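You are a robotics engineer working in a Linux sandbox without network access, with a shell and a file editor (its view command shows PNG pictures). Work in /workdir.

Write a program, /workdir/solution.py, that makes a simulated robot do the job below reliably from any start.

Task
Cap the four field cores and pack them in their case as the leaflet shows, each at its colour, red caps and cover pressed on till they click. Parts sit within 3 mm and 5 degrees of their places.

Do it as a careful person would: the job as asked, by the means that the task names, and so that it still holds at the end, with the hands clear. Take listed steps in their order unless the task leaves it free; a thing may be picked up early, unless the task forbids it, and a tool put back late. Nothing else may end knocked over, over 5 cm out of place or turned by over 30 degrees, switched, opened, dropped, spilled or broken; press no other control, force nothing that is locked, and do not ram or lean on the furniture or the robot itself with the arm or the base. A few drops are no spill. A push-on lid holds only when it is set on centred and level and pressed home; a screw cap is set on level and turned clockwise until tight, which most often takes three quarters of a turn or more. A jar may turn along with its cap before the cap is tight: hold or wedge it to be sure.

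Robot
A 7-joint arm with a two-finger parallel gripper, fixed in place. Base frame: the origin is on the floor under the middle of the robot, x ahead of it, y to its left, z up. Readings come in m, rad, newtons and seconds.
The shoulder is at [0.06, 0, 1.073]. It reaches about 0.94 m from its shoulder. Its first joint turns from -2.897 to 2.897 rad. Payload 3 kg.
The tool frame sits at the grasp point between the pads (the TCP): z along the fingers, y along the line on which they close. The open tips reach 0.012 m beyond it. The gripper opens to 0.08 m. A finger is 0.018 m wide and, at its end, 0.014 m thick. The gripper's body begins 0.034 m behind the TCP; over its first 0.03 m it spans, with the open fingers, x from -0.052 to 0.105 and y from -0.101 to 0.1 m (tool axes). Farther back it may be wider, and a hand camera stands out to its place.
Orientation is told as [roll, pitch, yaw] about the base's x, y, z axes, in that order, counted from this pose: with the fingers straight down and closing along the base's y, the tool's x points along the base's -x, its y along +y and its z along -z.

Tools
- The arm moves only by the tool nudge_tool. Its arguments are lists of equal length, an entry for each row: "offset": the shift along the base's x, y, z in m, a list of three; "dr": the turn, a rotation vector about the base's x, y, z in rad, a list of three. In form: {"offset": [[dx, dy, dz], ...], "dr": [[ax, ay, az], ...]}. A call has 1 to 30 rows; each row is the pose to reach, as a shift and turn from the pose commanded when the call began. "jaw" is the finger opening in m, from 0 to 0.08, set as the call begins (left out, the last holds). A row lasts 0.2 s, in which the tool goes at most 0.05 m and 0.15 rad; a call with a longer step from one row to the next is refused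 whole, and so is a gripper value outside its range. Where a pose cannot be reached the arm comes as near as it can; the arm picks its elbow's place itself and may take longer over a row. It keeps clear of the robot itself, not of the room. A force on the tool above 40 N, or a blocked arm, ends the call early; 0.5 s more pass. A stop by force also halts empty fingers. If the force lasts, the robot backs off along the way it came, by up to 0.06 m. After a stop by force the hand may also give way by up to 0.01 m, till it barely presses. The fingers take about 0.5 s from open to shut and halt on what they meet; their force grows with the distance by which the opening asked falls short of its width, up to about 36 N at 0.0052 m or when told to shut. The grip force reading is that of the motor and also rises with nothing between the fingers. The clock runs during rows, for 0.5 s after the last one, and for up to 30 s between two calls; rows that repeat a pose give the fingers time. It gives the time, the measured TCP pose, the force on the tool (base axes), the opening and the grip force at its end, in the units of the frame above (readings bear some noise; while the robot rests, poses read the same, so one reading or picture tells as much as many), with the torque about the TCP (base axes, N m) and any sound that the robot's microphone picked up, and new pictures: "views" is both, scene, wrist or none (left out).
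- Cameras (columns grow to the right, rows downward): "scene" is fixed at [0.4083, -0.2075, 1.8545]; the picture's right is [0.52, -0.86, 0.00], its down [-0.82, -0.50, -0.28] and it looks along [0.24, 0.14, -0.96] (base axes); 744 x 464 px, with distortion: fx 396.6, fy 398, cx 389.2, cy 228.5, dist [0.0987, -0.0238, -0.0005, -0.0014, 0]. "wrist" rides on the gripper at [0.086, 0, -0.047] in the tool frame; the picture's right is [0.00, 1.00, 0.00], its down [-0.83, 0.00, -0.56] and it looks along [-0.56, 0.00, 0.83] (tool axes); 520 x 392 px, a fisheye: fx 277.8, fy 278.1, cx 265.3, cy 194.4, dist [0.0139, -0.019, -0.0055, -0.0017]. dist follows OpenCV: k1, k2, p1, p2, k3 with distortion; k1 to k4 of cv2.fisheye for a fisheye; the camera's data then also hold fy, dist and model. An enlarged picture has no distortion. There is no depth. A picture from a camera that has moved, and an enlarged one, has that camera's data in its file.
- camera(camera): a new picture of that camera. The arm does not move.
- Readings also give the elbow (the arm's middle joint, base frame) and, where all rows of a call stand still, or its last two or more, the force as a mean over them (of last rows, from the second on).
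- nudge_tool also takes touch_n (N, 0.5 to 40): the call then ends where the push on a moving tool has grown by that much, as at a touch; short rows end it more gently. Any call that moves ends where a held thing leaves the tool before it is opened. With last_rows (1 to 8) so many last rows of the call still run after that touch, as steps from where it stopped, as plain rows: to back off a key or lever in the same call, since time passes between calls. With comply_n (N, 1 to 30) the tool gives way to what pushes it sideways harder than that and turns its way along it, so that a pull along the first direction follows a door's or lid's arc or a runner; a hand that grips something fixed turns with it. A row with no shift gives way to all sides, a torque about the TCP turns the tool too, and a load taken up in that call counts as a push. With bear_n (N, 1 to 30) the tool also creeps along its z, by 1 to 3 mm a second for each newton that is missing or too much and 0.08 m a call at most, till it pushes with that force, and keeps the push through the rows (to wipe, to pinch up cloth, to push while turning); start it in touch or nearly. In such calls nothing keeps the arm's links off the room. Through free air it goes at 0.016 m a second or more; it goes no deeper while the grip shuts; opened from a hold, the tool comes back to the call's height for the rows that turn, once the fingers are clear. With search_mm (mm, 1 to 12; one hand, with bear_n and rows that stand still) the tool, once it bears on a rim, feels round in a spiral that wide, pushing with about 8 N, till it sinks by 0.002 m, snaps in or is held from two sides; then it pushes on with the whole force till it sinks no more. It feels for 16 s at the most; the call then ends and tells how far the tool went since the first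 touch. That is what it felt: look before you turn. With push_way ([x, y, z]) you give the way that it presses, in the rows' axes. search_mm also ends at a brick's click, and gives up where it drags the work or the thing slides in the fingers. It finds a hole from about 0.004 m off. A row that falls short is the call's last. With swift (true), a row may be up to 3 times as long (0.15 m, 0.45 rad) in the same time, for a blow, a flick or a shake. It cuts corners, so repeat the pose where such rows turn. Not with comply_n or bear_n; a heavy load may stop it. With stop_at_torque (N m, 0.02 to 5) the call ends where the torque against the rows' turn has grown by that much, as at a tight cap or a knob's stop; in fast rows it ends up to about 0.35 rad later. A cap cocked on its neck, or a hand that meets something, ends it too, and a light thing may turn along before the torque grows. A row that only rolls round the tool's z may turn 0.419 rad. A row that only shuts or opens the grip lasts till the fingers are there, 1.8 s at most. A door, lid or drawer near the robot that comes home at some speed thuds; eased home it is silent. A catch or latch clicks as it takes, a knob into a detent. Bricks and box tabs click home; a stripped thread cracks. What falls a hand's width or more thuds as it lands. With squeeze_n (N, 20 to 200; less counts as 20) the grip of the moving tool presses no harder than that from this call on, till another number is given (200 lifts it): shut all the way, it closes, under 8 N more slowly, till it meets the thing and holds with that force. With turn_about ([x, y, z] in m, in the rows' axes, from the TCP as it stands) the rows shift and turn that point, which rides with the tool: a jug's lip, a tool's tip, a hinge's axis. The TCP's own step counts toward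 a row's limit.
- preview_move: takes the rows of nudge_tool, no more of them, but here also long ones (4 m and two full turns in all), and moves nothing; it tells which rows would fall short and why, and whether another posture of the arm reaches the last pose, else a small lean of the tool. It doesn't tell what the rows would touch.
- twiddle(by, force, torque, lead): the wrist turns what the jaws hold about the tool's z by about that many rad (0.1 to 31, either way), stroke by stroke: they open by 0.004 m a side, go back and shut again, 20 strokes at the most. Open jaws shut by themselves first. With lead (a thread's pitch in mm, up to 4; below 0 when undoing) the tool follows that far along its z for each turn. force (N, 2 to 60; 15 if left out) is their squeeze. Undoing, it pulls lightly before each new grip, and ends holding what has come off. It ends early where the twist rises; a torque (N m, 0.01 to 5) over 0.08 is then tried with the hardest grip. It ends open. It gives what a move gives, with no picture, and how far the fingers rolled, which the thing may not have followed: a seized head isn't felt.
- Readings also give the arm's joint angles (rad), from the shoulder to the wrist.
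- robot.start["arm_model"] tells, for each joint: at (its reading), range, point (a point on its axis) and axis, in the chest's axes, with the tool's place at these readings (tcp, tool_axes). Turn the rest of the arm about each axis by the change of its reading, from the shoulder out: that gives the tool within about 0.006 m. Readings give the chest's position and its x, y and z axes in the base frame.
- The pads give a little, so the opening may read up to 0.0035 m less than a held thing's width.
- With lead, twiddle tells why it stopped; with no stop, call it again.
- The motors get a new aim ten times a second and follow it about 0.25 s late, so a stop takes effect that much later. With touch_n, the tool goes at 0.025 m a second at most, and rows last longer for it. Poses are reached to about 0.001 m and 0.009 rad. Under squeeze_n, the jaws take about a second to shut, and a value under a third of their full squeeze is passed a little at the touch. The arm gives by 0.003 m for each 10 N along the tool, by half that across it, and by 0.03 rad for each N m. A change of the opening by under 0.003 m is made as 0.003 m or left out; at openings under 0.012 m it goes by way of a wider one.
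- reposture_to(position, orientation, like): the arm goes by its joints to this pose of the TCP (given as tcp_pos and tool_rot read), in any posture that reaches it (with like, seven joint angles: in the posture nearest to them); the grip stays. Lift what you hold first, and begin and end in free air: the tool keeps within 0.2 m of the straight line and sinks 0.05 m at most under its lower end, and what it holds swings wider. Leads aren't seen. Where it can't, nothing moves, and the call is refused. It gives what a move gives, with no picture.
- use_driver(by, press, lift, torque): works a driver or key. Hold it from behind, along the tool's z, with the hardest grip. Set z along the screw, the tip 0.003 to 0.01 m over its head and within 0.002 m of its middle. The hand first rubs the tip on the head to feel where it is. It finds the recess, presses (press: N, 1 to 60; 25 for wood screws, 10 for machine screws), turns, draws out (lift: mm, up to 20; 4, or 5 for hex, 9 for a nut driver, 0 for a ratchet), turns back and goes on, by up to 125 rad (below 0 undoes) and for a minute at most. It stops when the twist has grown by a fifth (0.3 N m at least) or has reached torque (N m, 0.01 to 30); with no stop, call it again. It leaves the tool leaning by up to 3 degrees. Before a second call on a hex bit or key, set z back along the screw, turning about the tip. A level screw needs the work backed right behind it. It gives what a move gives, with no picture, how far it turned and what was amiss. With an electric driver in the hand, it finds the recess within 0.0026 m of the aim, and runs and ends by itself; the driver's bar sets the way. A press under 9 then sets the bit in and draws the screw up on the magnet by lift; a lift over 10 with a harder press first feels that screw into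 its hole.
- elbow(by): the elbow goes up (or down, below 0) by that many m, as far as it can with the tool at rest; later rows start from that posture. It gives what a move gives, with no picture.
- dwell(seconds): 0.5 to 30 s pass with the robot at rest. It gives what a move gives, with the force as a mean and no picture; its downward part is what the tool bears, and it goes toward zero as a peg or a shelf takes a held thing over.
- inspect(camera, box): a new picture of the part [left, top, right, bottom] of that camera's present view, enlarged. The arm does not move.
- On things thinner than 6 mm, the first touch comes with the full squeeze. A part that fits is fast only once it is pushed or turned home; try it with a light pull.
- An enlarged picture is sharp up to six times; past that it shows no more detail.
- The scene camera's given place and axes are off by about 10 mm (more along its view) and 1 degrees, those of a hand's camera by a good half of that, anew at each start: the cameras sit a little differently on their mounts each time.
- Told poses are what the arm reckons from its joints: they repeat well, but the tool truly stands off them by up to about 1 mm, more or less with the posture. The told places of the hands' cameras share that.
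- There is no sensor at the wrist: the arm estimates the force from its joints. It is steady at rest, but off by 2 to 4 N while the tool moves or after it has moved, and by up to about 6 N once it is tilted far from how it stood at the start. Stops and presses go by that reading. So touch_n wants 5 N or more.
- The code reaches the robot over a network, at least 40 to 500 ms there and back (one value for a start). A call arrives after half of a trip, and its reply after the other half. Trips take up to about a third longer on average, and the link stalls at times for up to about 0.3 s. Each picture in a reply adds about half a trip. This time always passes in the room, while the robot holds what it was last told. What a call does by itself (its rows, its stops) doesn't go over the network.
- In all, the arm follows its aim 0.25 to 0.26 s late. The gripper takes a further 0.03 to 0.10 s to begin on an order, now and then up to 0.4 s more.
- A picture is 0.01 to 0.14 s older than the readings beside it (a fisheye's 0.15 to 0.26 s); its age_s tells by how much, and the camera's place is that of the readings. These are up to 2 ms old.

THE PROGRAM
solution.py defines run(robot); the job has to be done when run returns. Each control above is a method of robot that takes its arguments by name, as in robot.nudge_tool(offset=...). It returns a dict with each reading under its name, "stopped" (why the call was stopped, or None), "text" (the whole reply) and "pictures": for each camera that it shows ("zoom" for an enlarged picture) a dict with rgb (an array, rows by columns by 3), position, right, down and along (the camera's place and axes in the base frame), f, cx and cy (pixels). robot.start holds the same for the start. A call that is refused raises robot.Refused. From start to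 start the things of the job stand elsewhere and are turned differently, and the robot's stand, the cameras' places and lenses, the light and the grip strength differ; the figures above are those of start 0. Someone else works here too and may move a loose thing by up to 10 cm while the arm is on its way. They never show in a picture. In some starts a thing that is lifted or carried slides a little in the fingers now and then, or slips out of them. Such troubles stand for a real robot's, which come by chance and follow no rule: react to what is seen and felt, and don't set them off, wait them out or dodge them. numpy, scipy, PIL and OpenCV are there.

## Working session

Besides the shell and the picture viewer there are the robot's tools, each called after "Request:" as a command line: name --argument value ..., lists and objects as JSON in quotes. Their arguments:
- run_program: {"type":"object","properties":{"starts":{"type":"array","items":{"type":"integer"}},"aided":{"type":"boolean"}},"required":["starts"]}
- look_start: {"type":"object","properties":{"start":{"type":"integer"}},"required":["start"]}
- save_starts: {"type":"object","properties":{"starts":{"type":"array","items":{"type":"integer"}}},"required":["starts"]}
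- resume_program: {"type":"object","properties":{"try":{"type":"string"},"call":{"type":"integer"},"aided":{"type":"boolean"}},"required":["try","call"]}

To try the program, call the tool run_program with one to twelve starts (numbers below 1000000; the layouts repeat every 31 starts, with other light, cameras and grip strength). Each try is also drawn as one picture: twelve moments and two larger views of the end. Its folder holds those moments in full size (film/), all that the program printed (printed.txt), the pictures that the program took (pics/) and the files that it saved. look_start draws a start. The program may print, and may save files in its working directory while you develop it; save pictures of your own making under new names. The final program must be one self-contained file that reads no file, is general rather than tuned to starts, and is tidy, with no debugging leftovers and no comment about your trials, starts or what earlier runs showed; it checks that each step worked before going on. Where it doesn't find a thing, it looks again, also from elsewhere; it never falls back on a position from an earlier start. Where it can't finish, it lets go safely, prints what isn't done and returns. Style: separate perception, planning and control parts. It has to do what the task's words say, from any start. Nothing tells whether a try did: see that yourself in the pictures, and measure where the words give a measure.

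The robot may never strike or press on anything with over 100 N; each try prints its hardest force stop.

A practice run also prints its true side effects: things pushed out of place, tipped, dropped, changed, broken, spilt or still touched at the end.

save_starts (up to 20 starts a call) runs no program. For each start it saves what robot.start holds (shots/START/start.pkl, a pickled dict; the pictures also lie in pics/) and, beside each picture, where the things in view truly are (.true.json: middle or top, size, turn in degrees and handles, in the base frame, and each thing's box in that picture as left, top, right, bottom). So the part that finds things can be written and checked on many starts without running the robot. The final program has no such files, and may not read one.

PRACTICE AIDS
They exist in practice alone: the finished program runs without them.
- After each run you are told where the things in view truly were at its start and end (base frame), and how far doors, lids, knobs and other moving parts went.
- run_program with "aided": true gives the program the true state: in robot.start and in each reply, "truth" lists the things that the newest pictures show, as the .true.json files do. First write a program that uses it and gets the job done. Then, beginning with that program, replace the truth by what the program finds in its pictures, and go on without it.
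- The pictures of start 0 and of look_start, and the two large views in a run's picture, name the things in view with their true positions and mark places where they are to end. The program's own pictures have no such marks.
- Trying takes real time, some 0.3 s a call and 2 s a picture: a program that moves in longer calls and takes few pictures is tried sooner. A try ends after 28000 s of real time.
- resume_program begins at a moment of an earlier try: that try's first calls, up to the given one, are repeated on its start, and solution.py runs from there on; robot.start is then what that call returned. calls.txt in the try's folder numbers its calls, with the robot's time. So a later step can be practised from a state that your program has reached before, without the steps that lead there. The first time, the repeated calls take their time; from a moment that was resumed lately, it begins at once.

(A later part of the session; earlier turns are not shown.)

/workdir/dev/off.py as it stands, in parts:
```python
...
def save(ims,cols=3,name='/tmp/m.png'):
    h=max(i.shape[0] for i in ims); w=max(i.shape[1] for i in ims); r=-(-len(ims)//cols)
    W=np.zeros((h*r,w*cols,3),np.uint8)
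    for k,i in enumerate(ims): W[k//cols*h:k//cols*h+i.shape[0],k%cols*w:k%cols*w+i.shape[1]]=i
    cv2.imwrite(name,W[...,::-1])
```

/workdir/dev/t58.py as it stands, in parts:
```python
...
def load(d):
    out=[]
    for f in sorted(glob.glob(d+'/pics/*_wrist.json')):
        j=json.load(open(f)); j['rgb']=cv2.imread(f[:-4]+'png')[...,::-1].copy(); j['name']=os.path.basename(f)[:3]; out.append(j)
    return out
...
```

```bash
cd /workdir && cat src/m_arm.py src/p_job.py | grep -v '#D'
```

```text
# ======================================================================================
# Control
# ======================================================================================

class Arm:
    """Moves the hand, takes its pictures and keeps its last readings. Rows count from the
    commanded stance, the aim, which is steadier than the measured one."""
    ASTRAY = np.array([0.0015] * 3 + [0.012] * 3)
    ELBOW_PLAY = 0.45   # of the third joint
    GIVE = 0.00035      # by how much the arm yields to each newton along the tool

    def __init__(self, robot):
        self.robot = robot
        self.mount = np.zeros(6)
        self.snaps = 0
        self.take_readings(robot.start, 0.0)
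        self.aim = self.stance

    def take_readings(self, reply, near_yaw):
        roll, pitch, yaw = reply["tool_rot"]
        self.hand = Pose(np.array(reply["tcp_pos"], float),
                         turn(yaw * Z) @ turn(pitch * Y) @ turn(roll * X) @ DOWN)
        self.stance = stance_of(self.hand, near_yaw)
        self.told = dict(position=list(reply["tcp_pos"]), orientation=[roll, pitch, yaw])
        self.joints = list(reply["joint angles"])
        self.width = reply["width"]
        self.force = np.array(reply.get("mean force") or reply["wrist_force"], float)
        self.listen(reply)

    def listen(self, reply):
        self.snaps += any(word in str(reply.get("heard")) for word in ("snap", "click"))

    def send(self, stances, **options):
        """One call through these stances. True if the hand got through them all."""
        hands, start = hand_pose(np.asarray(stances)), hand_pose(self.aim)
        reply = self.robot.nudge_tool(
            offset=(hands.p - start.p).tolist(),
            dr=[turn_vector(axes @ start.axes.T).tolist() for axes in hands.axes], **options)
        self.take_readings(reply, (self.aim[5] + stances[-1][5]) / 2)
        miss = self.stance - stances[-1]
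        self.aim = stances[-1] + miss * np.where(abs(miss) > self.ASTRAY, 1, 0.15)
        fell_short = "out of reach" in reply["text"] and (abs(miss) > 4 * self.ASTRAY).any()
        return not reply["stopped"] and not fell_short

    def go(self, goal, step=0.045, **options):
        """Go straight to a stance, easing in and out. True unless something stopped the hand."""
        change = goal - self.aim
        rows = int(np.ceil(1.5 * max(np.linalg.norm(change[:3]) / step,
                                     (abs(change[5]) + np.hypot(*change[3:5])) / 0.14, 0.1)))
        t = np.minimum(np.arange(1, rows + 2) / rows, 1)
        way = self.aim + (t * t * (3 - 2 * t))[:, None] * change
        size = 30 if abs(change[5]) < 2.7 else 20
        return all(self.send(part, **options) for part in np.array_split(way, -(-len(way) // size)))

    def straighten(self):
        """Bring the elbow back over the line to the hand, once it has wandered to the side.
        Close in, where raising it does not do that, the arm takes a new posture."""
        with contextlib.suppress(self.robot.Refused):
            if abs(self.joints[2]) > self.ELBOW_PLAY:
                self.take_readings(self.robot.elbow(by=0.2), self.aim[5])
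            if abs(self.joints[2]) > self.ELBOW_PLAY:
                bearing, (_, shoulder, _, elbow, _, wrist, _) = bearing_of(self.aim), self.joints
                like = np.array([bearing, shoulder, 0, elbow, 0, wrist, bearing - self.aim[5]])
                reply = self.robot.reposture_to(**self.told, like=like.tolist())
                self.aim = self.stance
                self.take_readings(reply, self.aim[5])

    def rise(self, height, step=0.025, **options):
        return self.go(shifted(self.aim, height * Z), step, **options)

    def feel_toward(self, goal, step, force):
        """Go slowly to a stance. True if the hand got there without a touch."""
        rows = int(np.ceil(np.linalg.norm((goal - self.aim)[:3]) / step)) + 1
        way = np.linspace(self.aim, goal, rows + 1)[1:]
        return all(self.send(part, touch_n=force) for part in np.array_split(way, -(-rows // 30)))

    def set_jaw(self, jaw, **options):
        self.send([self.aim] * 4, jaw=float(jaw), **options)

    def bear(self, force, rows, **options):
        """Press straight down with a force."""
        self.send([self.aim] * rows, bear_n=force, push_way=[0, 0, -1], **options)

    def ease_off(self):
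        """Rise till the hand barely presses."""
        if self.force[2] > 4:
            self.rise(self.GIVE * self.force[2])

    def look(self, window=None):
        """A picture from the hand camera, whole or a window enlarged, with the hand masked."""
        if window is None:
            reply = self.robot.camera(camera="wrist")
        else:
            reply = self.robot.inspect(camera="wrist", box=list(window))
        self.listen(reply)
        view = View(reply["pictures"]["wrist" if window is None else "zoom"], self.mount)
        view.clear = view.without([box(self.hand, np.subtract(low, 0.001), np.add(high, 0.001))
                                   for low, high in (*finger_boxes(self.width), HAND_BOXES[0])])
        return view


# ======================================================================================
# The job
# ======================================================================================

NEAR_WINDOW, WIDE_WINDOW = (115, 90, 415, 390), (100, 35, 430, 365)
HOVER = 0.022       # height of a part over its rim while it is measured
SHORTFALL = {FOOT: 0.002, CORE: 0.002, CAP: 0.0027, COVER: 0.004}    # more means it is on its rim
ATTEMPTS = 12


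class Packer:
    """Joins perception, planning and control into the steps of the leaflet."""

    def __init__(self, robot):
        self.arm = Arm(robot)
        self.scene = None
        self.kind = None        # the sort of the part in the hand
        self.held = None        # and its pose in the tool frame
        self.direct = False     # whether it can go to its seat as it is held
        self.rest = None        # how it is to be set down, if it had fallen
        self.snaps = 0          # clicks that had been heard when it was taken
        self.fallen = None      # a part that is astray, as it was last known
        self.surveys = 0
        self.attempts = ATTEMPTS
        self.doubts = []        # what could not be made sure of
        self.unread = []        # the wells whose labels did not show at the last check

    # Getting to know the table

    def search_case(self):
        arm = self.arm
        arm.rise(max(1.12 - arm.stance[2], 0))
        for stance in search_stances(arm.stance):
            arm.go(stance)
            case = find_case(arm.look())
            if case:
                arm.go(survey_stances(case, 0)[1])
                view = arm.look()
                case = find_case(view)
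            if case:
                return case, view
        raise Stuck("the case is nowhere to be seen")

    def set_up(self):
        """Find the case, learn how the camera sits on the hand, and find the parts."""
        arm = self.arm
        for _ in range(3):
            case, first = self.search_case()
            views = [first]
            for stance in (*survey_stances(case, 0)[::2], *calibration_stances(case)):
                arm.go(stance)
                views.append(arm.look())
            try:
                fit = calibrate(views, case)
                break
            except Setback as setback:
                print(f"Looking again: {setback}.")
        else:
            raise Stuck("the case could not be measured")
        arm.mount = fit.mount
        self.scene = Scene(fit.pose, find_leaflet(views[:3], fit.pose), *read_case(views, fit.pose))
        for view in views:
            self.scene.update(view)

    def held_bodies(self):
        return bodies_of(self.kind, self.arm.hand @ self.held) if self.kind else []

    def observe(self, stance, but=None):
        self.travel(stance)
        self.arm.straighten()
        view = self.arm.look()
        view.clear = view.without(self.held_bodies())
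        self.scene.update(view, but)
        return view

    def find_case_again(self):
        scene = self.scene
        for round_number in range(3):
            view = self.observe(survey_stances(scene.case, round_number)[1])
            case = find_case(view, [scene.case.p[2]], scene.stacks)
            if case:
                scene.case, scene.case_lost = Pose.level([*case.p[:2], scene.case.p[2]], case.yaw), False
                scene.update(view)
                return
        raise Setback("the case is not to be seen")

    def survey(self, round_number):
        return [self.observe(stance) for stance in survey_stances(self.scene.case, round_number)]

    def refresh(self):
        """Look the table over anew, from up to three sides till the leaflet has been found."""
        scene = self.scene
        for round_number in range(3):
            leaflet = find_leaflet(self.survey(round_number), scene.case)
            scene.leaflet, scene.stale = leaflet or scene.leaflet, False
            if leaflet:
                return

    # Moving

    def holds(self):
        return abs(self.arm.width - 2 * self.kind.radius) < 0.0045

    def check_grip(self):
        if self.kind and not self.holds():
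            self.fallen, self.kind = Part(self.kind, self.arm.hand @ self.held), None
            self.arm.set_jaw(JAW_OPEN)
            raise Setback(f"a {self.fallen.kind.name} slipped out of the fingers")

    def travel(self, goal):
        arm = self.arm
        for corner in plan_route(self.scene, arm.aim, goal, self.kind, self.held):
            if (abs(corner - arm.aim) > arm.ASTRAY).any():
                arrived = arm.go(corner, step=0.035 if self.kind else 0.045)
                self.check_grip()
                if not arrived:
                    raise Setback("the hand was stopped on its way")

    # Taking a part

    def choose(self, kind, well):
        """The part for a place: the nearest cap, or the core of the well's colour, once its
        label has been found."""
        scene = self.scene
        for look, askew in enumerate((0, 0, 0.3, -0.4, 1.3, 2.6, 3.9, 5.2)):
            parts = sorted((part for part in scene.of_kind(kind) if part.misses < 2),
                           key=lambda part: range_of(part.pose.p))
            if kind is CORE:
                parts = [part for band in (scene.tags[well], None) for part in parts
                         if part.side.band(scene.grey) == band]
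            if not parts:
                self.surveys += 1
                self.survey(self.surveys)
                continue
            if kind is not CORE:
                return parts[0]
            side = parts[0].side
            if side.label_grain < 0.0015 + 0.0003 * look and side.band(scene.grey) is not None:
                return parts[0]
            self.observe(plan_side_view(scene, parts[0].pose.p, side.likeliest_label() + askew))
        self.fallen = Part(kind, scene.case)
        raise Setback(f"no fitting {kind.name} is to be seen")

    def grasp_for(self, part, seat):
        if part.kind is CORE and not part.fallen:
            part.pose = Pose.level(part.pose.p, part.side.likeliest_label() + np.pi / 2)
        return plan_grasp(self.scene, part, seat, self.arm.stance[5])

    def approach(self, part, seat):
        """Come over a part, look at it once more, and give the grasp. A part that did not show
        from here before, and has since been found in the same place, is left to the closer look."""
        kind = part.kind
        height = 0.085 if kind is COVER else 2 * kind.half - kind.grip + 0.065
        self.observe(within_reach(shifted(self.grasp_for(part, seat).stance, height * Z), 0.003))
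        if (part.misses and not part.doubted) or part not in self.scene.loose:
            part.misses, part.doubted = 2, True
            raise Setback(f"a {kind.name} is not where it was")
        grasp = self.grasp_for(part, seat)
        if grasp.room < -0.002:
            self.scene.stale = True
            raise Setback(f"there is no room to take a {kind.name}")
        over = shifted(grasp.stance, height * Z)
        if np.linalg.norm(over - self.arm.stance) > 0.02:
            self.travel(over)
        return grasp

    def make_room(self, part):
        """If a loose thing keeps the hand from a part, set that thing aside."""
        if self.grasp_for(part, None).room < TIGHT:
            other, keep_out = find_blocker(self.scene, part, self.arm.stance[5])
            if other:
                self.take(other, self.approach(other, None))
                self.park(keep_out)

    def take(self, part, grasp):
        arm, kind = self.arm, part.kind
        arm.go(shifted(grasp.stance, 0.032 * Z), jaw=opening(kind, 0.008 if grasp.direct else 0.011))
        view = arm.look(NEAR_WINDOW)
        pose = measure_loose(view, part, view.hiders(self.scene.bodies(part), part.pose.p))
        if pose is None:
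            self.scene.loose.remove(part)
            arm.rise(0.04, jaw=JAW_OPEN)
            raise Setback(f"a {kind.name} has moved")
        goal, part.pose = shifted(grasp.stance, pose.p - part.pose.p), pose
        if not arm.feel_toward(goal, 0.004, 7) and arm.stance[2] > goal[2] + 0.003:
            arm.rise(0.06, jaw=JAW_OPEN)
            raise Setback(f"the fingers met something over a {kind.name}")
        self.close_on(kind, pose)
        self.direct = grasp.direct
        self.scene.loose.remove(part)

    def close_on(self, kind, pose):
        arm = self.arm
        arm.set_jaw(0, squeeze_n=kind.squeeze)
        self.kind, self.held, self.rest = kind, arm.hand.inverse() @ pose, None
        self.snaps = arm.snaps
        self.held.p[1] = 0
        if not self.holds():
            self.let_go()
            raise Setback(f"the fingers missed a {kind.name}")

    def let_go(self):
        self.arm.ease_off()
        self.arm.set_jaw(opening(self.kind, 0.004))
        self.kind = None
        self.arm.rise(0.035)
        self.arm.rise(0.03, jaw=JAW_OPEN)
        self.snaps = self.arm.snaps

    def set_down(self, height):
        """Lower the held part by feel, at most by this height, and let it go."""
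        arm, kind = self.arm, self.kind
        arm.feel_toward(shifted(arm.aim, -height * Z), 0.002, 5)
        self.check_grip()
        pose = arm.hand @ self.held
        self.let_go()
        if self.rest:
            self.fallen = Part(kind, pose)
        else:
            self.scene.stand(kind, pose)

    def park(self, keep_out=()):
        """Set the held part down on a free spot."""
        stance = plan_parking(self.scene, self.kind, self.held, self.arm.stance, self.rest, keep_out)
        height = 0.09 if self.scene.case_lost else 0.014
        self.travel(shifted(stance, height * Z))
        self.set_down(height + 0.002)

    def grip_seated(self, part, askew=0.0):
        """Take hold of a part that is in the case."""
        arm, kind, pose = self.arm, part.kind, self.scene.case @ part.pose
        stance = stance_at_seat(self.scene, kind, pose, askew)
        self.travel(shifted(stance, 0.06 * Z))
        arm.go(shifted(stance, 0.03 * Z), jaw=opening(kind, 0.007))
        arm.feel_toward(shifted(stance, (kind is FOOT) * 0.003 * Z), 0.003, 7)
        self.close_on(kind, pose)

    # Recovering a fallen part

    def look_round(self, kind, point, bearings, height):
        """Pictures of a spot from several sides, with the known parts of one sort masked."""
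        scene, views = self.scene, []
        for bearing in bearings:
            with contextlib.suppress(Setback):
                views.append(self.observe(plan_side_view(scene, point, bearing, height), but=kind))
        known = [part.pose for part in scene.of_kind(kind) if not part.misses]
        known += [scene.case @ part.pose for part in scene.seated if part.kind is kind]
        for view in views:
            view.clear = view.without([body for pose in known for body in bodies_of(kind, pose)])
        return views

    def locate(self, kind, pose):
        """The pose of a part that fell from a pose, or None. The search widens; what it finds
        far off is looked at again from near by."""
        scene = self.scene
        for distance in (0.05, 0.12, 0.05, 0.25, 0.05):
            point = np.array([*pose.p[:2], scene.table + kind.half])
            self.surveys += 1
            views = self.look_round(kind, point, self.surveys + np.array([0, 2.1, 4.2]), 0.13 + distance)
            found = find_fallen(views, kind, pose, distance, scene) if len(views) > 1 else None
            if found and distance == 0.05 and np.linalg.norm((found.p - point)[:2]) < 0.1:
                return found if kind is COVER else self.which_way_up(kind, found, views)
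            pose = found or pose
        return None

    def which_way_up(self, kind, pose, views):
        lean = np.arctan2(pose.axes[1, 2], pose.axes[0, 2])
        for askew in (0, np.pi, 0.6, -0.6):
            if abs(sum(upright_votes(views, kind, pose))) < 1:
                views += self.look_round(kind, pose.p, [lean + askew], 0.15)
        return turned_over(pose) if sum(upright_votes(views, kind, pose)) < 0 else pose

    def recover(self, well):
        """Find the fallen part. Unless it stands on the table or fell home, pick it up."""
        scene, kind = self.scene, self.fallen.kind
        scene.loose = [part for part in scene.loose if not part.fallen]
        pose = self.locate(kind, self.fallen.pose)
        self.fallen = None
        if pose is None or self.fell_home(kind, pose, well):
            return
        if pose.tilt < 0.09 and pose.p[2] < scene.table + kind.half + 0.003:
            return scene.stand(kind, pose)
        self.fallen = Part(kind, pose, fallen=True)
        scene.loose.append(self.fallen)
        self.pick_up(self.fallen)

    def fell_home(self, kind, pose, well):
        """Whether a fallen part sits as it should: a foot cap in any well, others after a click."""
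        scene, place = self.scene, self.scene.case.into(pose.p)
        if kind is FOOT:
            well = int(abs(WELLS - place[0]).argmin())
        elif self.arm.snaps == self.snaps:
            return False
        home, yaw = home_of(kind, well), pose.yaw - scene.case.yaw
        if scene.at(kind, well) or pose.tilt > 0.2 or np.linalg.norm(place - home) > 0.005:
            return False
        self.travel(shifted(stance_at_seat(scene, kind, scene.seat(kind, well)), 0.065 * Z))
        return self.sits_well(Part(kind, Pose.level(home, yaw), well=well))

    def pick_up(self, part):
        """Take a fallen part, coming in along the fingers."""
        arm, kind = self.arm, part.kind
        self.make_room(part)
        grasp = self.grasp_for(part, None)
        if grasp.room < -0.001:
            raise Setback(f"there is no room to pick up a {kind.name}")
        self.travel(backed_off(grasp.stance))
        arm.set_jaw(opening(kind, 0.008))
        touched = not arm.feel_toward(grasp.stance, 0.004, 7)
        if touched and np.linalg.norm((arm.stance - grasp.stance)[:3]) > 0.004:
            arm.go(backed_off(grasp.stance), step=0.02)
            raise Setback(f"the fingers met something beside a {kind.name}")
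        self.close_on(kind, part.pose)
        self.scene.loose.remove(part)
        self.direct, self.rest, self.fallen = grasp.direct, grasp.rest, None

    # Seating a part

    def align(self, well, yaw):
        """Measure the held part and the case in one picture till the part hangs just over its
        seat. Gives the seat."""
        arm, scene, kind = self.arm, self.scene, self.kind
        for _ in range(5):
            view = arm.look(NEAR_WINDOW)
            pose = measure_held(view, kind, arm.hand @ self.held, arm.hand)
            if pose is None or pose.tilt > 0.3:
                raise Setback(f"a {kind.name} sits badly in the fingers")
            self.held = arm.hand.inverse() @ pose
            seat = scene.sight_seat(view, kind, well, yaw, self.held_bodies())
            if seat is None:
                scene.case_lost = True
                raise Setback("the case is not where it was")
            home = stance_for(self.held, seat, arm.stance[5])
            over = shifted(home, (kind.rim - kind.seat + HOVER) * Z)
            change = over - arm.stance
            if np.linalg.norm(change[:3]) < 0.004 and np.linalg.norm(change[3:]) < 0.05:
                return seat
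            arm.go(over, step=0.015)
            self.check_grip()
        raise Setback(f"a {kind.name} does not keep still in the fingers")

    def insert(self, seat, searching):
        """Lower the held part into its seat. False if it stays on the rim."""
        arm, kind = self.arm, self.kind
        home = stance_for(self.held, seat, arm.stance[5])
        arm.go(shifted(home, (kind.rim - kind.seat + 0.005) * Z), step=0.01)
        self.check_grip()
        lowest = max(home[2] - 0.001, self.scene.case.p[2] + FINGER_TIP + 0.0018)
        arm.feel_toward(shifted(home, (lowest - home[2]) * Z), 0.0015, 12)
        self.check_grip()
        if searching and arm.stance[2] > lowest + SHORTFALL[kind]:
            arm.bear(10, 5, search_mm=3)
            self.check_grip()
        return arm.stance[2] < lowest + SHORTFALL[kind]

    def press(self):
        """Press the held part till it has clicked."""
        arm = self.arm
        for force in (24, 29):
            arm.bear(force, 8)
            arm.ease_off()
            if arm.snaps > self.snaps:
                return True
        return False

    def sits_well(self, part):
        """Look at a part in its seat, if need be from two more sides, and note it as seated if it
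        shows there."""
        arm, scene = self.arm, self.scene
        scene.seated.append(part)
        for askew in (0, 0.8, -1.6):
            if askew:
                self.travel(within_reach(arm.aim + askew * np.eye(6)[5]))
            view = arm.look(WIDE_WINDOW)
            if scene.sight_seated(view, part, scene.follow_case(view) or scene.case):
                return True
        scene.seated.remove(part)
        return False

    def seat(self, well):
        arm, scene, kind = self.arm, self.scene, self.kind
        self.direct = False
        stance = plan_seating(scene, kind, self.held, scene.seat(kind, well))
        yaw = (hand_pose(stance) @ self.held).yaw - scene.case.yaw
        over = shifted(stance, (kind.rim - kind.seat + HOVER) * Z)
        self.travel(shifted(over, (kind is COVER) * (CAP.rim + 0.015 - HOVER) * Z))
        for attempt in range(4):
            if self.insert(self.align(well, yaw), attempt > 1) and (not kind.snaps or self.press()):
                break
            arm.rise(over[2] - arm.stance[2], step=0.01)
            self.check_grip()
        else:
            raise Setback(f"a {kind.name} does not go home")
        self.let_go()
        part = Part(kind, Pose.level(home_of(kind, well), yaw), well=well)
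        if self.sits_well(part):
            return
        if kind.snaps:
            scene.seated.append(part)
            self.doubts.append(f"a {kind.name} clicked but does not show in its place")
        else:
            self.grip_seated(part)
            self.direct = True
            raise Setback(f"a {kind.name} does not sit well")

    # The steps of the job

    def install(self, kind, well):
        """Fetch a part and put it in its place."""
        while not self.scene.at(kind, well):
            if self.kind and not self.direct:
                self.park()
            if self.scene.case_lost:
                self.find_case_again()
            if self.fallen:
                self.spend_attempt(f"a {self.fallen.kind.name} is astray")
                self.recover(well)
                continue
            if not self.kind:
                if self.scene.stale:
                    self.refresh()
                part = self.choose(kind, well)
                self.make_room(part)
                self.take(part, self.approach(part, self.scene.seat(kind, well)))
            if self.direct:
                self.seat(well)
            else:
                self.spend_attempt(f"a {kind.name} has to be taken anew")

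    def face_labels(self):
        """Turn each core whose label does not face the front, by its red cap if that is on."""
        scene, errors = self.scene, {}
        for askew in (0, 0.5, -0.5):
            if len(errors) < len(WELLS):
                if scene.case_lost:
                    self.find_case_again()
                views = [self.observe(stance) for stance in label_stances(scene.case, askew)]
                errors = {**scene.label_errors(views), **errors}
        self.unread = [well for well in range(len(WELLS)) if well not in errors]
        wrong = {well: error for well, error in errors.items() if abs(error) > LABEL_PLAY}
        for well, angle in wrong.items():
            self.grip_seated(scene.at(CAP, well) or scene.at(CORE, well), angle / 2)
            self.arm.go(self.arm.aim - angle * np.eye(6)[5])
            self.let_go()
        if wrong:
            raise Setback("a label did not face the front")

    def measure_case(self):
        """Measure the case with the hand turned as it will be when it brings the cover."""
        scene = self.scene
        self.travel(shifted(stance_at_seat(scene, COVER, scene.seat(COVER, None)), 0.06 * Z))
        if not scene.follow_case(self.arm.look()):
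            self.find_case_again()
            raise Setback("the case is not where it was")

    def spend_attempt(self, reason):
        self.attempts -= 1
        if not self.attempts:
            raise Stuck(reason)

    def persist(self, step, *arguments):
        """Do a step, again and again if it meets with setbacks."""
        self.attempts = ATTEMPTS
        while True:
            try:
                return step(*arguments)
            except Setback as setback:
                self.spend_attempt(setback)
                print(f"Trying again: {setback}.")

    def steps(self):
        """The steps of the job, each with its name."""
        def row(kind):
            return [(f"{kind.name} {well + 1}", self.install, kind, well) for well in (3, 2, 1, 0)]

        return [*row(FOOT), *row(CORE), ("label check", self.face_labels),
                *row(CAP), ("last label check", self.face_labels),
                ("case check", self.measure_case), ("cover", self.install, COVER, None)]

    def withdraw(self):
        """Let go safely of whatever is held, and take the hand clear."""
        for release in (self.park, lambda: self.set_down(self.arm.stance[2] - self.scene.table)):
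            if self.kind:
                with contextlib.suppress(Setback, self.arm.robot.Refused):
                    release()
        self.arm.rise(max(1.0 - self.arm.stance[2], 0))

    def report(self):
        unread = [f"the label of core {well + 1} does not show" for well in self.unread]
        return " ".join(["The case is packed.", *[f"But {doubt}." for doubt in self.doubts + unread]])


def run(robot):
    packer = Packer(robot)
    steps = packer.steps()
    try:
        packer.set_up()
        while steps:
            packer.persist(*steps[0][1:])
            steps.pop(0)
        print(packer.report())
    except Exception as reason:     # whatever it is, the hand has to let go safely
        print(f"Stopped: {reason}. Not done: {', '.join(step[0] for step in steps)}.")
    packer.withdraw()
```

```bash
cd /workdir; ls runs/042_start186; ls runs/042_start186/pics | head -80 | tr '\n' ' '; echo; for d in runs/03[3-9]_* runs/04*_*; do m=$(grep -hE "has moved|not where it was" $d/printed.txt | sed 's/Trying again: //' | tr '\n' ';'); [ -n "$m" ] && echo "$d $m"; done; ls -d runs/03[3-9]_* runs/04*_* | wc -l
```

```text
calls.txt
film
film.png
pics
printed.txt
solution.py
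000_scene.json 000_scene.png 000_wrist.json 000_wrist.png 004_wrist.json 004_wrist.png 007_wrist.json 007_wrist.png 010_wrist.json 010_wrist.png 013_wrist.json 013_wrist.png 015_wrist.json 015_wrist.png 018_wrist.json 018_wrist.png 020_wrist.json 020_wrist.png 023_wrist.json 023_wrist.png 025_wrist.json 025_wrist.png 028_wrist.json 028_wrist.png 032_wrist.json 032_wrist.png 034_zoom.json 034_zoom.png 047_zoom.json 047_zoom.png 055_zoom.json 055_zoom.png 059_wrist.json 059_wrist.png 061_zoom.json 061_zoom.png 074_zoom.json 074_zoom.png 082_zoom.json 082_zoom.png 088_wrist.json 088_wrist.png 090_zoom.json 090_zoom.png 103_zoom.json 103_zoom.png 110_zoom.json 110_zoom.png 115_wrist.json 115_wrist.png 117_zoom.json 117_zoom.png 123_wrist.json 123_wrist.png 125_wrist.json 125_wrist.png 128_wrist.json 128_wrist.png 130_wrist.json 130_wrist.png 133_wrist.json 133_wrist.png 135_wrist.json 135_wrist.png 139_wrist.json 139_wrist.png 142_wrist.json 142_wrist.png 145_wrist.json 145_wrist.png 147_wrist.json 147_wrist.png 151_wrist.json 151_wrist.png 154_wrist.json 154_wrist.png 156_wrist.json 156_wrist.png 159_wrist.json 159_wrist.png 
runs/035_start78 a core has moved.;
runs/035_start79 a foot cap has moved.;
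runs/035_start82 a red cap is not where it was.;
runs/035_start84 a foot cap has moved.;a foot cap is not where it was.;
runs/035_start85 a core has moved.;
runs/036_start101 a foot cap is not where it was.;a foot cap is not where it was.;
runs/037_start117 a foot cap is not where it was.;
runs/037_start118 a foot cap is not where it was.;
runs/037_start120 a core is not where it was.;
runs/038_start123 a core is not where it was.;
runs/038_start125 a foot cap has moved.;
runs/039_start129 a foot cap has moved.;
runs/039_start135 a cover has moved.;
runs/039_start140 a core is not where it was.;
runs/039_start154 a core is not where it was.;
runs/039_start155 a cover is not where it was.;
runs/041_start5001 a foot cap has moved.;
runs/041_start5007 a core has moved.;
runs/041_start5010 a foot cap is not where it was.;
runs/041_start5013 a red cap is not where it was.;
runs/041_start5022 a foot cap is not where it was.;a foot cap is not where it was.;a foot cap is not where it was.;a foot cap is not where it was.;
runs/042_start186 a foot cap has moved.;
runs/042_start5022 a core has moved.;
runs/042_start7007 a core is not where it was.;
runs/042_start7013 a foot cap has moved.;a foot cap is not where it was.;
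77
```

```bash
cd /workdir && ls shots/0 shots/0/pics; python - <<'E'
import json,glob,numpy as np
rng=np.random.default_rng(0)
tot=[]
for s in range(31):
    things={}
    for f in glob.glob(f'shots/{s}/**/*.true.json',recursive=True):
        d=json.load(open(f))
        if s==0 and not things: print(str(d)[:600])
        L=d if isinstance(d,list) else d.get('things',d)
        for t in L:
            if 'middle' in t: things[(t['name'],tuple(np.round(t['middle'],3)))]=t
    ps=[(k[0],np.array(k[1])) for k in things if k[0] in('foot cap','field core','top cap','case cover')]
    P=[]
    for n,p in ps:
        a=rng.uniform(0,2*np.pi,4000);d=rng.uniform(0.05,0.1,4000)
        r=np.hypot(p[0]-0.06+d*np.cos(a),p[1]+d*np.sin(a))
        P.append((r>0.893).mean())
    tot.append(np.mean(P))
    print(s,len(ps),sorted([round(float(np.hypot(p[0]-0.06,p[1])),3) for n,p in ps])[-3:],round(np.mean(P),3))
print(np.mean(tot))
E
```

```text
shots/0:
pics
start.pkl

shots/0/pics:
000_scene.json
000_scene.png
000_scene.true.json
000_wrist.json
000_wrist.png
000_wrist.true.json
{'time_s': 0.0, 'things': [{'name': 'foot cap', 'centre': [0.636, 0.27, 0.748], 'size': [0.059, 0.059, 0.017], 'yaw': 54.0, 'tilt': 0, 'foot_top_z': [0.74, 0.757], 'box': [279, 224, 322, 261]}, {'name': 'field core', 'centre': [0.493, 0.338, 0.765], 'size': [0.053, 0.053, 0.05], 'yaw': 28.0, 'tilt': 0, 'foot_top_z': [0.74, 0.79], 'box': [340, 130, 398, 192]}, {'name': 'foot cap', 'centre': [0.591, 0.377, 0.748], 'size': [0.059, 0.059, 0.017], 'yaw': 29.0, 'tilt': 0, 'foot_top_z': [0.74, 0.757], 'box': [354, 197, 397, 237]}, {'name': 'field core', 'centre': [0.535, -0.21, 0.765], 'size': [0.053
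{'time_s': 0.0, 'things': [{'name': 'foot cap', 'centre': [0.636, 0.27, 0.748], 'size': [0.059, 0.059, 0.017], 'yaw': 54.0, 'tilt': 0, 'foot_top_z': [0.74, 0.757], 'box': [280, 182, 301, 203]}, {'name': 'field core', 'centre': [0.493, 0.338, 0.765], 'size': [0.053, 0.053, 0.05], 'yaw': 28.0, 'tilt': 0, 'foot_top_z': [0.74, 0.79], 'box': [241, 208, 253, 224]}, {'name': 'foot cap', 'centre': [0.591, 0.377, 0.748], 'size': [0.059, 0.059, 0.017], 'yaw': 29.0, 'tilt': 0, 'foot_top_z': [0.74, 0.757], 'box': [241, 177, 263, 198]}, {'name': 'field core', 'centre': [0.535, -0.21, 0.765], 'size': [0.053
0 0 [] nan
1 0 [] nan
2 0 [] nan
3 0 [] nan
4 0 [] nan
5 0 [] nan
6 0 [] nan
7 0 [] nan
8 0 [] nan
9 0 [] nan
10 0 [] nan
11 0 [] nan
12 0 [] nan
13 0 [] nan
14 0 [] nan
15 0 [] nan
16 0 [] nan
17 0 [] nan
18 0 [] nan
19 0 [] nan
20 0 [] nan
21 0 [] nan
22 0 [] nan
23 0 [] nan
24 0 [] nan
25 0 [] nan
26 0 [] nan
27 0 [] nan
28 0 [] nan
29 0 [] nan
30 0 [] nan
nan
numpy/_core/fromnumeric.py:3860: RuntimeWarning: Mean of empty slice.
  return _methods._mean(a, axis=axis, dtype=dtype,
numpy/_core/_methods.py:144: RuntimeWarning: invalid value encountered in scalar divide
  ret = ret.dtype.type(ret / rcount)
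```

```bash
cd /workdir && cat > dev/t67.py <<'E'
import json,glob,numpy as np
rng=np.random.default_rng(0)
tot=[]
for s in range(31):
    things={}
    for f in glob.glob(f'../shots/{s}/pics/*.true.json'):
        for t in json.load(open(f))['things']:
            if 'centre' in t: things[(t['name'],tuple(np.round(t['centre'],3)))]=t
    ps=[(k[0],np.array(k[1])) for k in things if k[0] in('foot cap','field core','top cap','case cover')]
    P=[]
    for n,p in ps:
        a=rng.uniform(0,2*np.pi,4000);d=rng.uniform(0.05,0.1,4000)
        r=np.hypot(p[0]-0.06+d*np.cos(a),p[1]+d*np.sin(a))
        P.append((r>0.893).mean())
    tot.append(np.mean(P))
    print(s,len(ps),sorted([(round(float(np.hypot(p[0]-0.06,p[1])),3),n[:3]) for n,p in ps])[-3:],[round(float(np.hypot(p[0]-0.06,p[1])),3) for n,p in ps if n=='case cover'],round(np.mean(P),3))
print(np.mean(tot))
E
cd dev && python t67.py; sed -n 112,124p ../runs/042_start186/calls.txt | cut -c1-200
```

```text
0 13 [(0.791, 'top'), (0.826, 'top'), (0.881, 'foo')] [0.719] 0.046
1 13 [(0.647, 'cas'), (0.734, 'foo'), (0.735, 'top')] [0.647] 0.0
2 13 [(0.703, 'foo'), (0.725, 'top'), (0.797, 'top')] [0.66] 0.0
3 13 [(0.76, 'top'), (0.817, 'foo'), (0.869, 'top')] [0.751] 0.037
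4 13 [(0.766, 'cas'), (0.784, 'foo'), (0.832, 'top')] [0.766] 0.012
5 13 [(0.755, 'top'), (0.762, 'foo'), (0.825, 'foo')] [0.723] 0.009
6 13 [(0.804, 'foo'), (0.825, 'foo'), (0.878, 'top')] [0.751] 0.046
7 13 [(0.784, 'foo'), (0.807, 'top'), (0.814, 'foo')] [0.768] 0.007
8 13 [(0.738, 'foo'), (0.748, 'top'), (0.776, 'foo')] [0.65] 0.0
9 13 [(0.745, 'foo'), (0.754, 'top'), (0.818, 'top')] [0.708] 0.006
10 13 [(0.713, 'cas'), (0.75, 'foo'), (0.841, 'foo')] [0.713] 0.019
11 13 [(0.784, 'foo'), (0.798, 'top'), (0.877, 'top')] [0.751] 0.035
12 13 [(0.758, 'cas'), (0.806, 'foo'), (0.829, 'top')] [0.758] 0.014
13 13 [(0.746, 'foo'), (0.791, 'foo'), (0.853, 'top')] [0.711] 0.025
14 13 [(0.732, 'top'), (0.752, 'top'), (0.753, 'foo')] [0.694] 0.0
15 13 [(0.734, 'top'), (0.769, 'top'), (0.801, 'foo')] [0.704] 0.001
16 13 [(0.764, 'cas'), (0.827, 'top'), (0.839, 'foo')] [0.764] 0.027
17 13 [(0.71, 'foo'), (0.742, 'top'), (0.774, 'top')] [0.686] 0.0
18 13 [(0.679, 'top'), (0.735, 'foo'), (0.825, 'foo')] [0.668] 0.01
19 13 [(0.661, 'top'), (0.714, 'top'), (0.778, 'foo')] [0.631] 0.0
20 13 [(0.691, 'cas'), (0.754, 'foo'), (0.759, 'top')] [0.691] 0.0
21 13 [(0.712, 'top'), (0.736, 'foo'), (0.793, 'top')] [0.659] 0.0
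22 13 [(0.76, 'top'), (0.795, 'foo'), (0.822, 'top')] [0.716] 0.008
23 13 [(0.794, 'cas'), (0.808, 'top'), (0.879, 'top')] [0.794] 0.038
24 13 [(0.714, 'foo'), (0.734, 'top'), (0.816, 'top')] [0.701] 0.005
25 13 [(0.681, 'top'), (0.734, 'foo'), (0.741, 'top')] [0.626] 0.0
26 13 [(0.824, 'top'), (0.853, 'top'), (0.872, 'foo')] [0.803] 0.066
27 13 [(0.758, 'cas'), (0.77, 'top'), (0.824, 'foo')] [0.758] 0.009
28 13 [(0.657, 'foo'), (0.689, 'top'), (0.78, 'top')] [0.656] 0.0
29 13 [(0.764, 'foo'), (0.776, 'top'), (0.879, 'top')] [0.71] 0.035
30 13 [(0.85, 'top'), (0.867, 'top'), (0.884, 'foo')] [0.799] 0.093
0.017766129032258063
112 242.3 s nudge_tool
113 242.6 s camera
114 247.0 s nudge_tool
115 247.3 s camera
116 251.7 s nudge_tool
117 252.0 s camera
118 258.9 s nudge_tool
119 261.9 s nudge_tool
120 262.2 s camera
121 265.7 s nudge_tool
122 268.2 s nudge_tool
123 268.6 s camera
124 273.0 s nudge_tool
```

```bash
cd /workdir && python - <<'E'
from PIL import Image
a=[Image.open(f'runs/042_start186/pics/{n}.png').convert('RGB') for n in ('115_wrist','117_zoom','123_wrist')]
a=[i.resize((int(i.width*392/i.height),392)) for i in a]
m=Image.new('RGB',(sum(i.width for i in a),392));x=0
for i in a: m.paste(i,(x,0));x+=i.width
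m.save('/tmp/m.png')
E
```

```text
(no output)
```

View /tmp/m.png

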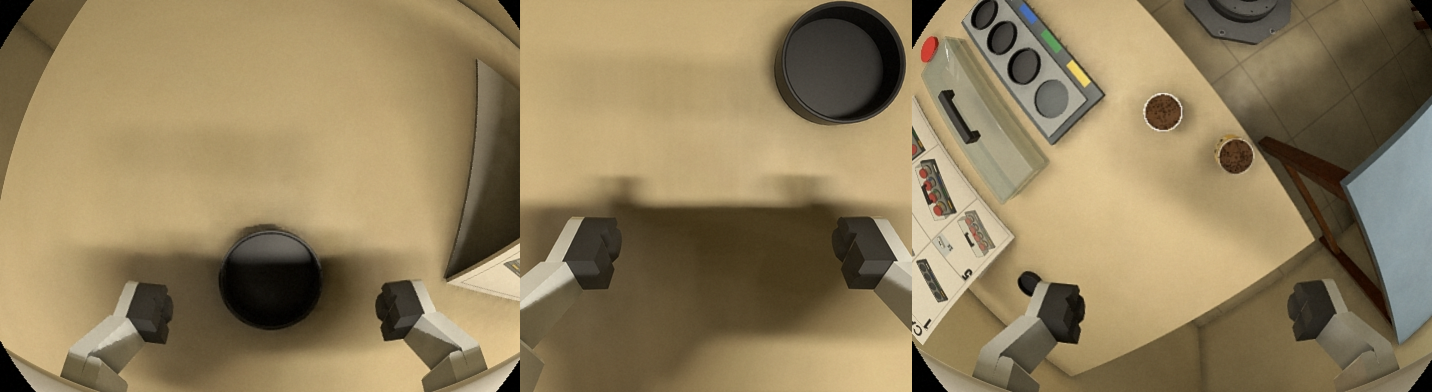

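```bash
cd /workdir && sed -n '150,407p' src/d_parts.py | grep -v '#D'; ls dev | tr '\n' ' '; grep -l "plan_grasp" dev/*.py
```

```text
        """The colour of the band, or None while too little of it has shown."""
        columns = chroma(np.median(self.colours, 0))[np.isfinite(self.grain)] - grey
        nearest = np.linalg.norm(columns[:, None] - BANDS, axis=2).argmin(1)
        votes = np.bincount(nearest, minlength=len(BANDS))
        if votes[:WHITE].max() >= 12:
            return int(votes[:WHITE].argmax())
        return WHITE if votes[WHITE] > 55 else None

    def likeliest_label(self):
        """The label's bearing; till it has been read, where some ink or nothing yet has shown."""
        if self.label is not None:
            return self.label
        value = self.colours.max(2) + 10
        ink = np.clip((1 - value.min(0) / value.max(0) - 0.14) / 0.2, 0, 1)
        apart = abs(wrap(BEARINGS[:, None] - BEARINGS))
        cost = (abs(ink - (apart < TEXT_HALF_ANGLE)) * (self.grain < 0.003)).sum(1)
        likely = cost < cost.min() + 1.5
        return BEARINGS[(likely * (np.maximum(1 - apart, 0) @ likely)).argmax()]


@dataclass(eq=False)
class Part:
    kind: Kind
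    pose: Pose
    grain: float = np.inf       # how coarse the picture was that gave the pose
    misses: int = 0             # pictures in a row that should have shown it and did not
    doubted: bool = False       # whether it once did not show from right above
    side: Side = field(default_factory=Side)
    well: int = None            # where it is seated
    fallen: bool = False        # whether it lies otherwise than upright on the table

    def bodies(self):
        return bodies_of(self.kind, self.pose)


class Scene:
    """What is known of the table, kept up to date with every picture."""

    def __init__(self, case, leaflet, grey, tags):
        self.case, self.leaflet, self.grey, self.tags = case, leaflet, grey, tags
        self.table = case.p[2] - DECK_HEIGHT
        self.case_lost = False
        self.stale = not leaflet    # whether the table has to be looked over anew
        self.loose = []
        self.seated = []            # their poses are told in the case's frame
        self.ground = [case.p]      # points that are known to lie over the table

    def seat(self, kind, well, yaw=0.0):
        """Where a part belongs; the yaw counts from the case's."""
        return self.case @ Pose.level(home_of(kind, well), yaw)

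    def fixed_bodies(self):
        bodies = [box(self.case, (-BASE_X, BASE_Y[0], -DECK_HEIGHT), (BASE_X, BASE_Y[1], BASE_TOP)),
                  box(self.case, (-DECK_HALF[0], -DECK_HALF[1], BASE_TOP), (*DECK_HALF, 0))]
        if self.leaflet:
            sheet = self.leaflet @ Pose(np.zeros(3), turn(swing(Z, unit(LEAFLET_TOP))))
            bodies.append(box(sheet, (-LEAFLET_HALF_WIDTH, 0, 0),
                              (LEAFLET_HALF_WIDTH, 0.04, np.linalg.norm(LEAFLET_TOP))))
        return bodies + self.stacks()

    def stacks(self, case=None):
        case = case or self.case
        return [body for part in self.seated for body in bodies_of(part.kind, case @ part.pose)]

    def bodies(self, *but):
        return self.fixed_bodies() + self.loose_bodies(*but)

    def loose_bodies(self, *but):
        return [body for part in self.loose if part not in but for body in part.bodies()]

    def of_kind(self, kind):
        return [part for part in self.loose if part.kind is kind and not part.fallen]

    def over_table(self, places):
        """How far places lie within the part of the table on which things have been seen."""
        hull = cv2.convexHull(np.float32(self.ground)[:, :2].copy())
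        return np.array([cv2.pointPolygonTest(hull, tuple(place[:2]), True) for place in places])

    def stand(self, kind, pose):
        """Take note of a part that stands on the table."""
        self.loose.append(Part(kind, Pose.level([*pose.p[:2], self.table + kind.half], pose.yaw)))

    def wanted(self, kind):
        return (1 if kind is COVER else len(WELLS)) - sum(part.kind is kind for part in self.seated)

    def follow_case(self, view, held=(), least_shift=0.0):
        """Keep up with the case, which is loose. Gives its pose as this picture has it, which takes
        out the arm's error at this spot; None if the picture does not show it there."""
        if self.at(COVER, None):
            return None
        hidden = [body for body in (*self.stacks(), *self.loose_bodies(), *held) if not body.clear]
        fit = fit_edges([view], case_shape, self.case, (0.004, 0.004, 0.001, 0, 0, 0.02),
                        (0.005, 0.003, 0.002, 0.001), hidden)
        if fit.count > 60:
            self.case_lost = fit.support < 0.35
        if fit.count < 30 or fit.support < 0.6:
            return None
        if np.linalg.norm((fit.pose.p - self.case.p)[:2]) >= least_shift:
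            self.case = Pose.level([*fit.pose.p[:2], self.case.p[2]], fit.pose.yaw)
        return fit.pose

    def at(self, kind, well):
        """The part of a sort that is seated at a well, or None."""
        return next((part for part in self.seated if part.kind is kind and part.well == well), None)

    def sight_seated(self, view, part, case, held=()):
        """Keep up with a seated part, which has some play. Gives its pose as this picture has it,
        or None if the picture does not show it within that play."""
        place = case @ part.pose
        others = [body for body in self.stacks() if np.linalg.norm((body.pose.p - place.p)[:2]) > 0.03]
        hidden = [] if part.kind is COVER else view.hiders(others, place.p)
        pose = measure_seated(view, part.kind, place, [*hidden, *held], shaded=bool(held))
        home = home_of(part.kind, part.well)
        if pose is None or np.linalg.norm((case.into(pose.p) - home)[:2]) > PLAY:
            return None
        part.pose = case.inverse() @ pose
        return pose

    def sight_seat(self, view, kind, well, yaw, held):
        """A part's seat as this picture has it: on the part below, else in the case. None if
        the picture shows neither. Through the cover only the red caps show well."""
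        if kind is COVER:
            return self.seat(kind, well, yaw) if self.caps_show(view, held) else None
        case = self.follow_case(view, held)
        seat = (case or self.case) @ Pose.level(home_of(kind, well), yaw)
        if kind in BELOW:
            below = self.at(BELOW[kind], well)
            seen = self.sight_seated(view, below, case or self.case, held)
            seat.p[:2] = (case or self.case).out(below.pose.p)[:2]
            if seen:
                return seat
        return case and seat

    def caps_show(self, view, held):
        """Whether a picture shows the seated red caps where they are taken to be."""
        view.clear = view.without([body for body in held if not body.clear])
        caps = [(self.case @ part.pose)[None] for part in self.seated if part.kind is CAP]
        scores = [contrast([view], shape_of(CAP), cap, 0.003, full=0.04)[0] for cap in caps]
        return max(scores) > 0.6

    def label_errors(self, views):
        """For each well whose label can be read, by how much it is turned from the front."""
        errors = {}
        for well in range(len(WELLS)):
            top = self.at(CAP, well) or self.at(CORE, well)
            view = min(views, key=lambda view: view.pixel_size(self.case.out(top.pose.p)))
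            core = self.seat(CORE, well)
            core.p[:2] = (measure_seated(view, top.kind, self.case @ top.pose) or core).p[:2]
            letter = find_letter(view, core.p, view.clear)
            if letter:
                errors[well] = wrap(letter[0] + np.pi / 2 - self.case.yaw)
        return errors

    def update(self, view, but=None):
        """Take in what a picture shows, but for one sort of part."""
        self.follow_case(view, least_shift=0.003)
        if self.leaflet and share_in_view(view, leaflet_shape, self.leaflet, ()) > 0.6:
            self.stale |= not fit_leaflet([view], self.leaflet)
        bodies = self.fixed_bodies()
        for kind in (COVER, CORE, CAP, FOOT):
            if self.wanted(kind) and kind is not but:
                self.merge(view, kind, self.detect(view, kind, bodies))
                bodies += [body for part in self.of_kind(kind) if not part.misses
                           for body in part.bodies()]

    def detect(self, view, kind, bodies):
        """The poses of the parts of one sort that a picture shows standing on the table."""
        def confirmed(guesses):
            free = [pose for pose in guesses
                    if min(body.distance(pose.p) for body in bodies) > kind.radius - 0.012]
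            exact = [confirm(view, kind, pose, bodies, self.grey) for pose in free]
            return [pose for pose in exact if pose]

        if kind is not COVER:
            return confirmed(guess_round(view, kind, self.table))
        return (confirmed([part.pose for part in self.of_kind(COVER)])
                or confirmed(guess_cover(view, self.table))[:1])

    def still_shows(self, view, part):
        """Whether a picture shows a known part at its place, allowing for shadows."""
        return bool(confirm(view, part.kind, part.pose, self.bodies(part), self.grey, SHADED_SLOP))

    def has_gone(self, view, part):
        """Whether a picture shows a part's place well, but not the part."""
        hidden = view.hiders(self.bodies(part), part.pose.p)
        return (coarseness(view, part.pose.p) < 0.002
                and share_in_view(view, shape_of(part.kind), part.pose, hidden) > 0.85
                and not self.still_shows(view, part))

    def merge(self, view, kind, poses):
        """Match what a picture shows with what is known; a part that has moved counts as new.
        A part of another sort keeps its place for as long as it shows there."""
        seen = []
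        for pose in poses:
            ousted = [part for part in self.loose if np.linalg.norm(part.pose.p - pose.p) < 0.045]
            if any(part.kind is not kind and self.still_shows(view, part) for part in ousted):
                continue
            near = [part for part in self.of_kind(kind) if np.linalg.norm(part.pose.p - pose.p) < 0.012]
            part = near[0] if near else Part(kind, pose)
            grain = coarseness(view, pose.p)
            if grain < 1.3 * part.grain or np.linalg.norm(part.pose.p - pose.p) > 4 * grain:
                part.pose, part.grain = pose, grain
            part.misses = 0
            self.loose = [other for other in self.loose if other not in ousted] + [part]
            self.ground.append(pose.p)
            seen.append((part, pose))
        for part, pose in seen if kind is CORE else ():
            part.side.add(view, pose.p, view.hiders(self.bodies(part), pose.p))
        for part in self.of_kind(kind):
            if all(part is not other for other, _ in seen) and self.has_gone(view, part):
                part.misses += 1
        for part in sorted(self.of_kind(kind), key=lambda p: (p.misses, p.grain))[self.wanted(kind):]:
            if part.misses:
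                self.loose.remove(part)


def measure_loose(view, part, hidden):
    """The pose of a part that the fingers are about to take, or None if it has gone."""
    leeway = (0.01, 0.01, 0, 0, 0, 0.1 * (part.kind is COVER))
    fit = fit_edges([view], shape_of(part.kind), part.pose, leeway, (0.005, 0.003, 0.002, 0.002), hidden,
                    slop=SLOP if part.kind is COVER else SHADED_SLOP)
    return fit.pose if fit.support > 0.65 and np.linalg.norm(fit.pose.p - part.pose.p) < 0.005 else None


def measure_held(view, kind, pose, hand):
    """The pose of a held part, which may have slid or swung between the pads, or None. A swing
    that is too small to be told from the error of the measurement is left out."""
    shape, reaches = close_shape(kind), (0.003, 0.002, 0.0015, 0.001)
    hand_yaw = (pose.inverse() @ hand @ Pose(np.zeros(3), DOWN)).yaw
    twist = Pose.level(np.zeros(3), 0.0 if kind is COVER else hand_yaw)
    start, leeway = pose @ twist, (0.01, 0.001, 0.01, 0.01, 0.1, 0.005 * (kind is COVER))
    fit = fit_edges([view], shape, start, leeway, reaches)
    if fit.support < 0.75:
        slide = spread(0.016, 0.002)
        slides = start.moved(grid(slide, [0], slide, [0], spread(0.4, 0.08), [0]))
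        first = slides[contrast([view], shape, slides, 0.0015, thin=2).argmax()]
        wide = fit_edges([view], shape, first, leeway, reaches)
        fit = wide if wide.support > fit.support + 0.15 else fit
    if fit.support < 0.55:
        return None
    swung = abs(turn_vector(start.axes.T @ fit.pose.axes)[1]) > 0.04
    return fit.pose @ twist.inverse() if swung else Pose(fit.pose.p, pose.axes)


def measure_seated(view, kind, seat, hidden=(), shaded=False):
    """The pose of a part that lies level and at full depth in its seat, or None."""
    leeway = (0.002, 0.002, 0, 0, 0, 0.02 * (kind is COVER))
    shape = close_shape(kind) if kind is not CORE else band_shape if shaded else soil_shape
    fit = fit_edges([view], shape, seat, leeway, (0.002, 0.002, 0.0015, 0.001), hidden)
    return fit.pose if fit.support > 0.55 and fit.count > 20 else None


base.py cal.pkl e1.py e2.py e3.py e4.py ed.py geo1.py geo2.py lint.py n.sh note.py off.py rows.pkl runlog.py t10.py t11.py t12.py t13.py t14.py t15.py t16.py t17.py t18.py t19.py t2.py t20.py t21.py t22.py t23.py t24.py t25.py t26.py t27.py t28.py t29.py t3.py t30.py t31.py t32.py t33.py t34.py t35.py t36.py t37.py t38.py t39.py t4.py t40.py t41.py t42.py t43.py t44.py t45.py t46.py t47.py t48.py t49.py t5.py t50.py t51.py t52.py t53.py t54.py t55.py t56.py t57.py t58.py t59.py t6.py t60.py t61.py t62.py t63.py t64.py t65.py t66.py t67.py t7.py t8.py t9.py tail.py tail_collect.py tail_drop.py tail_drop0.py tail_resume.py tidy1.py tidy2.py tidy3.py tidy4.py tr.py vis0.py dev/t47.py
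dev/t48.py
dev/t55.py
dev/t58.py
dev/t61.py
dev/t9.py
```

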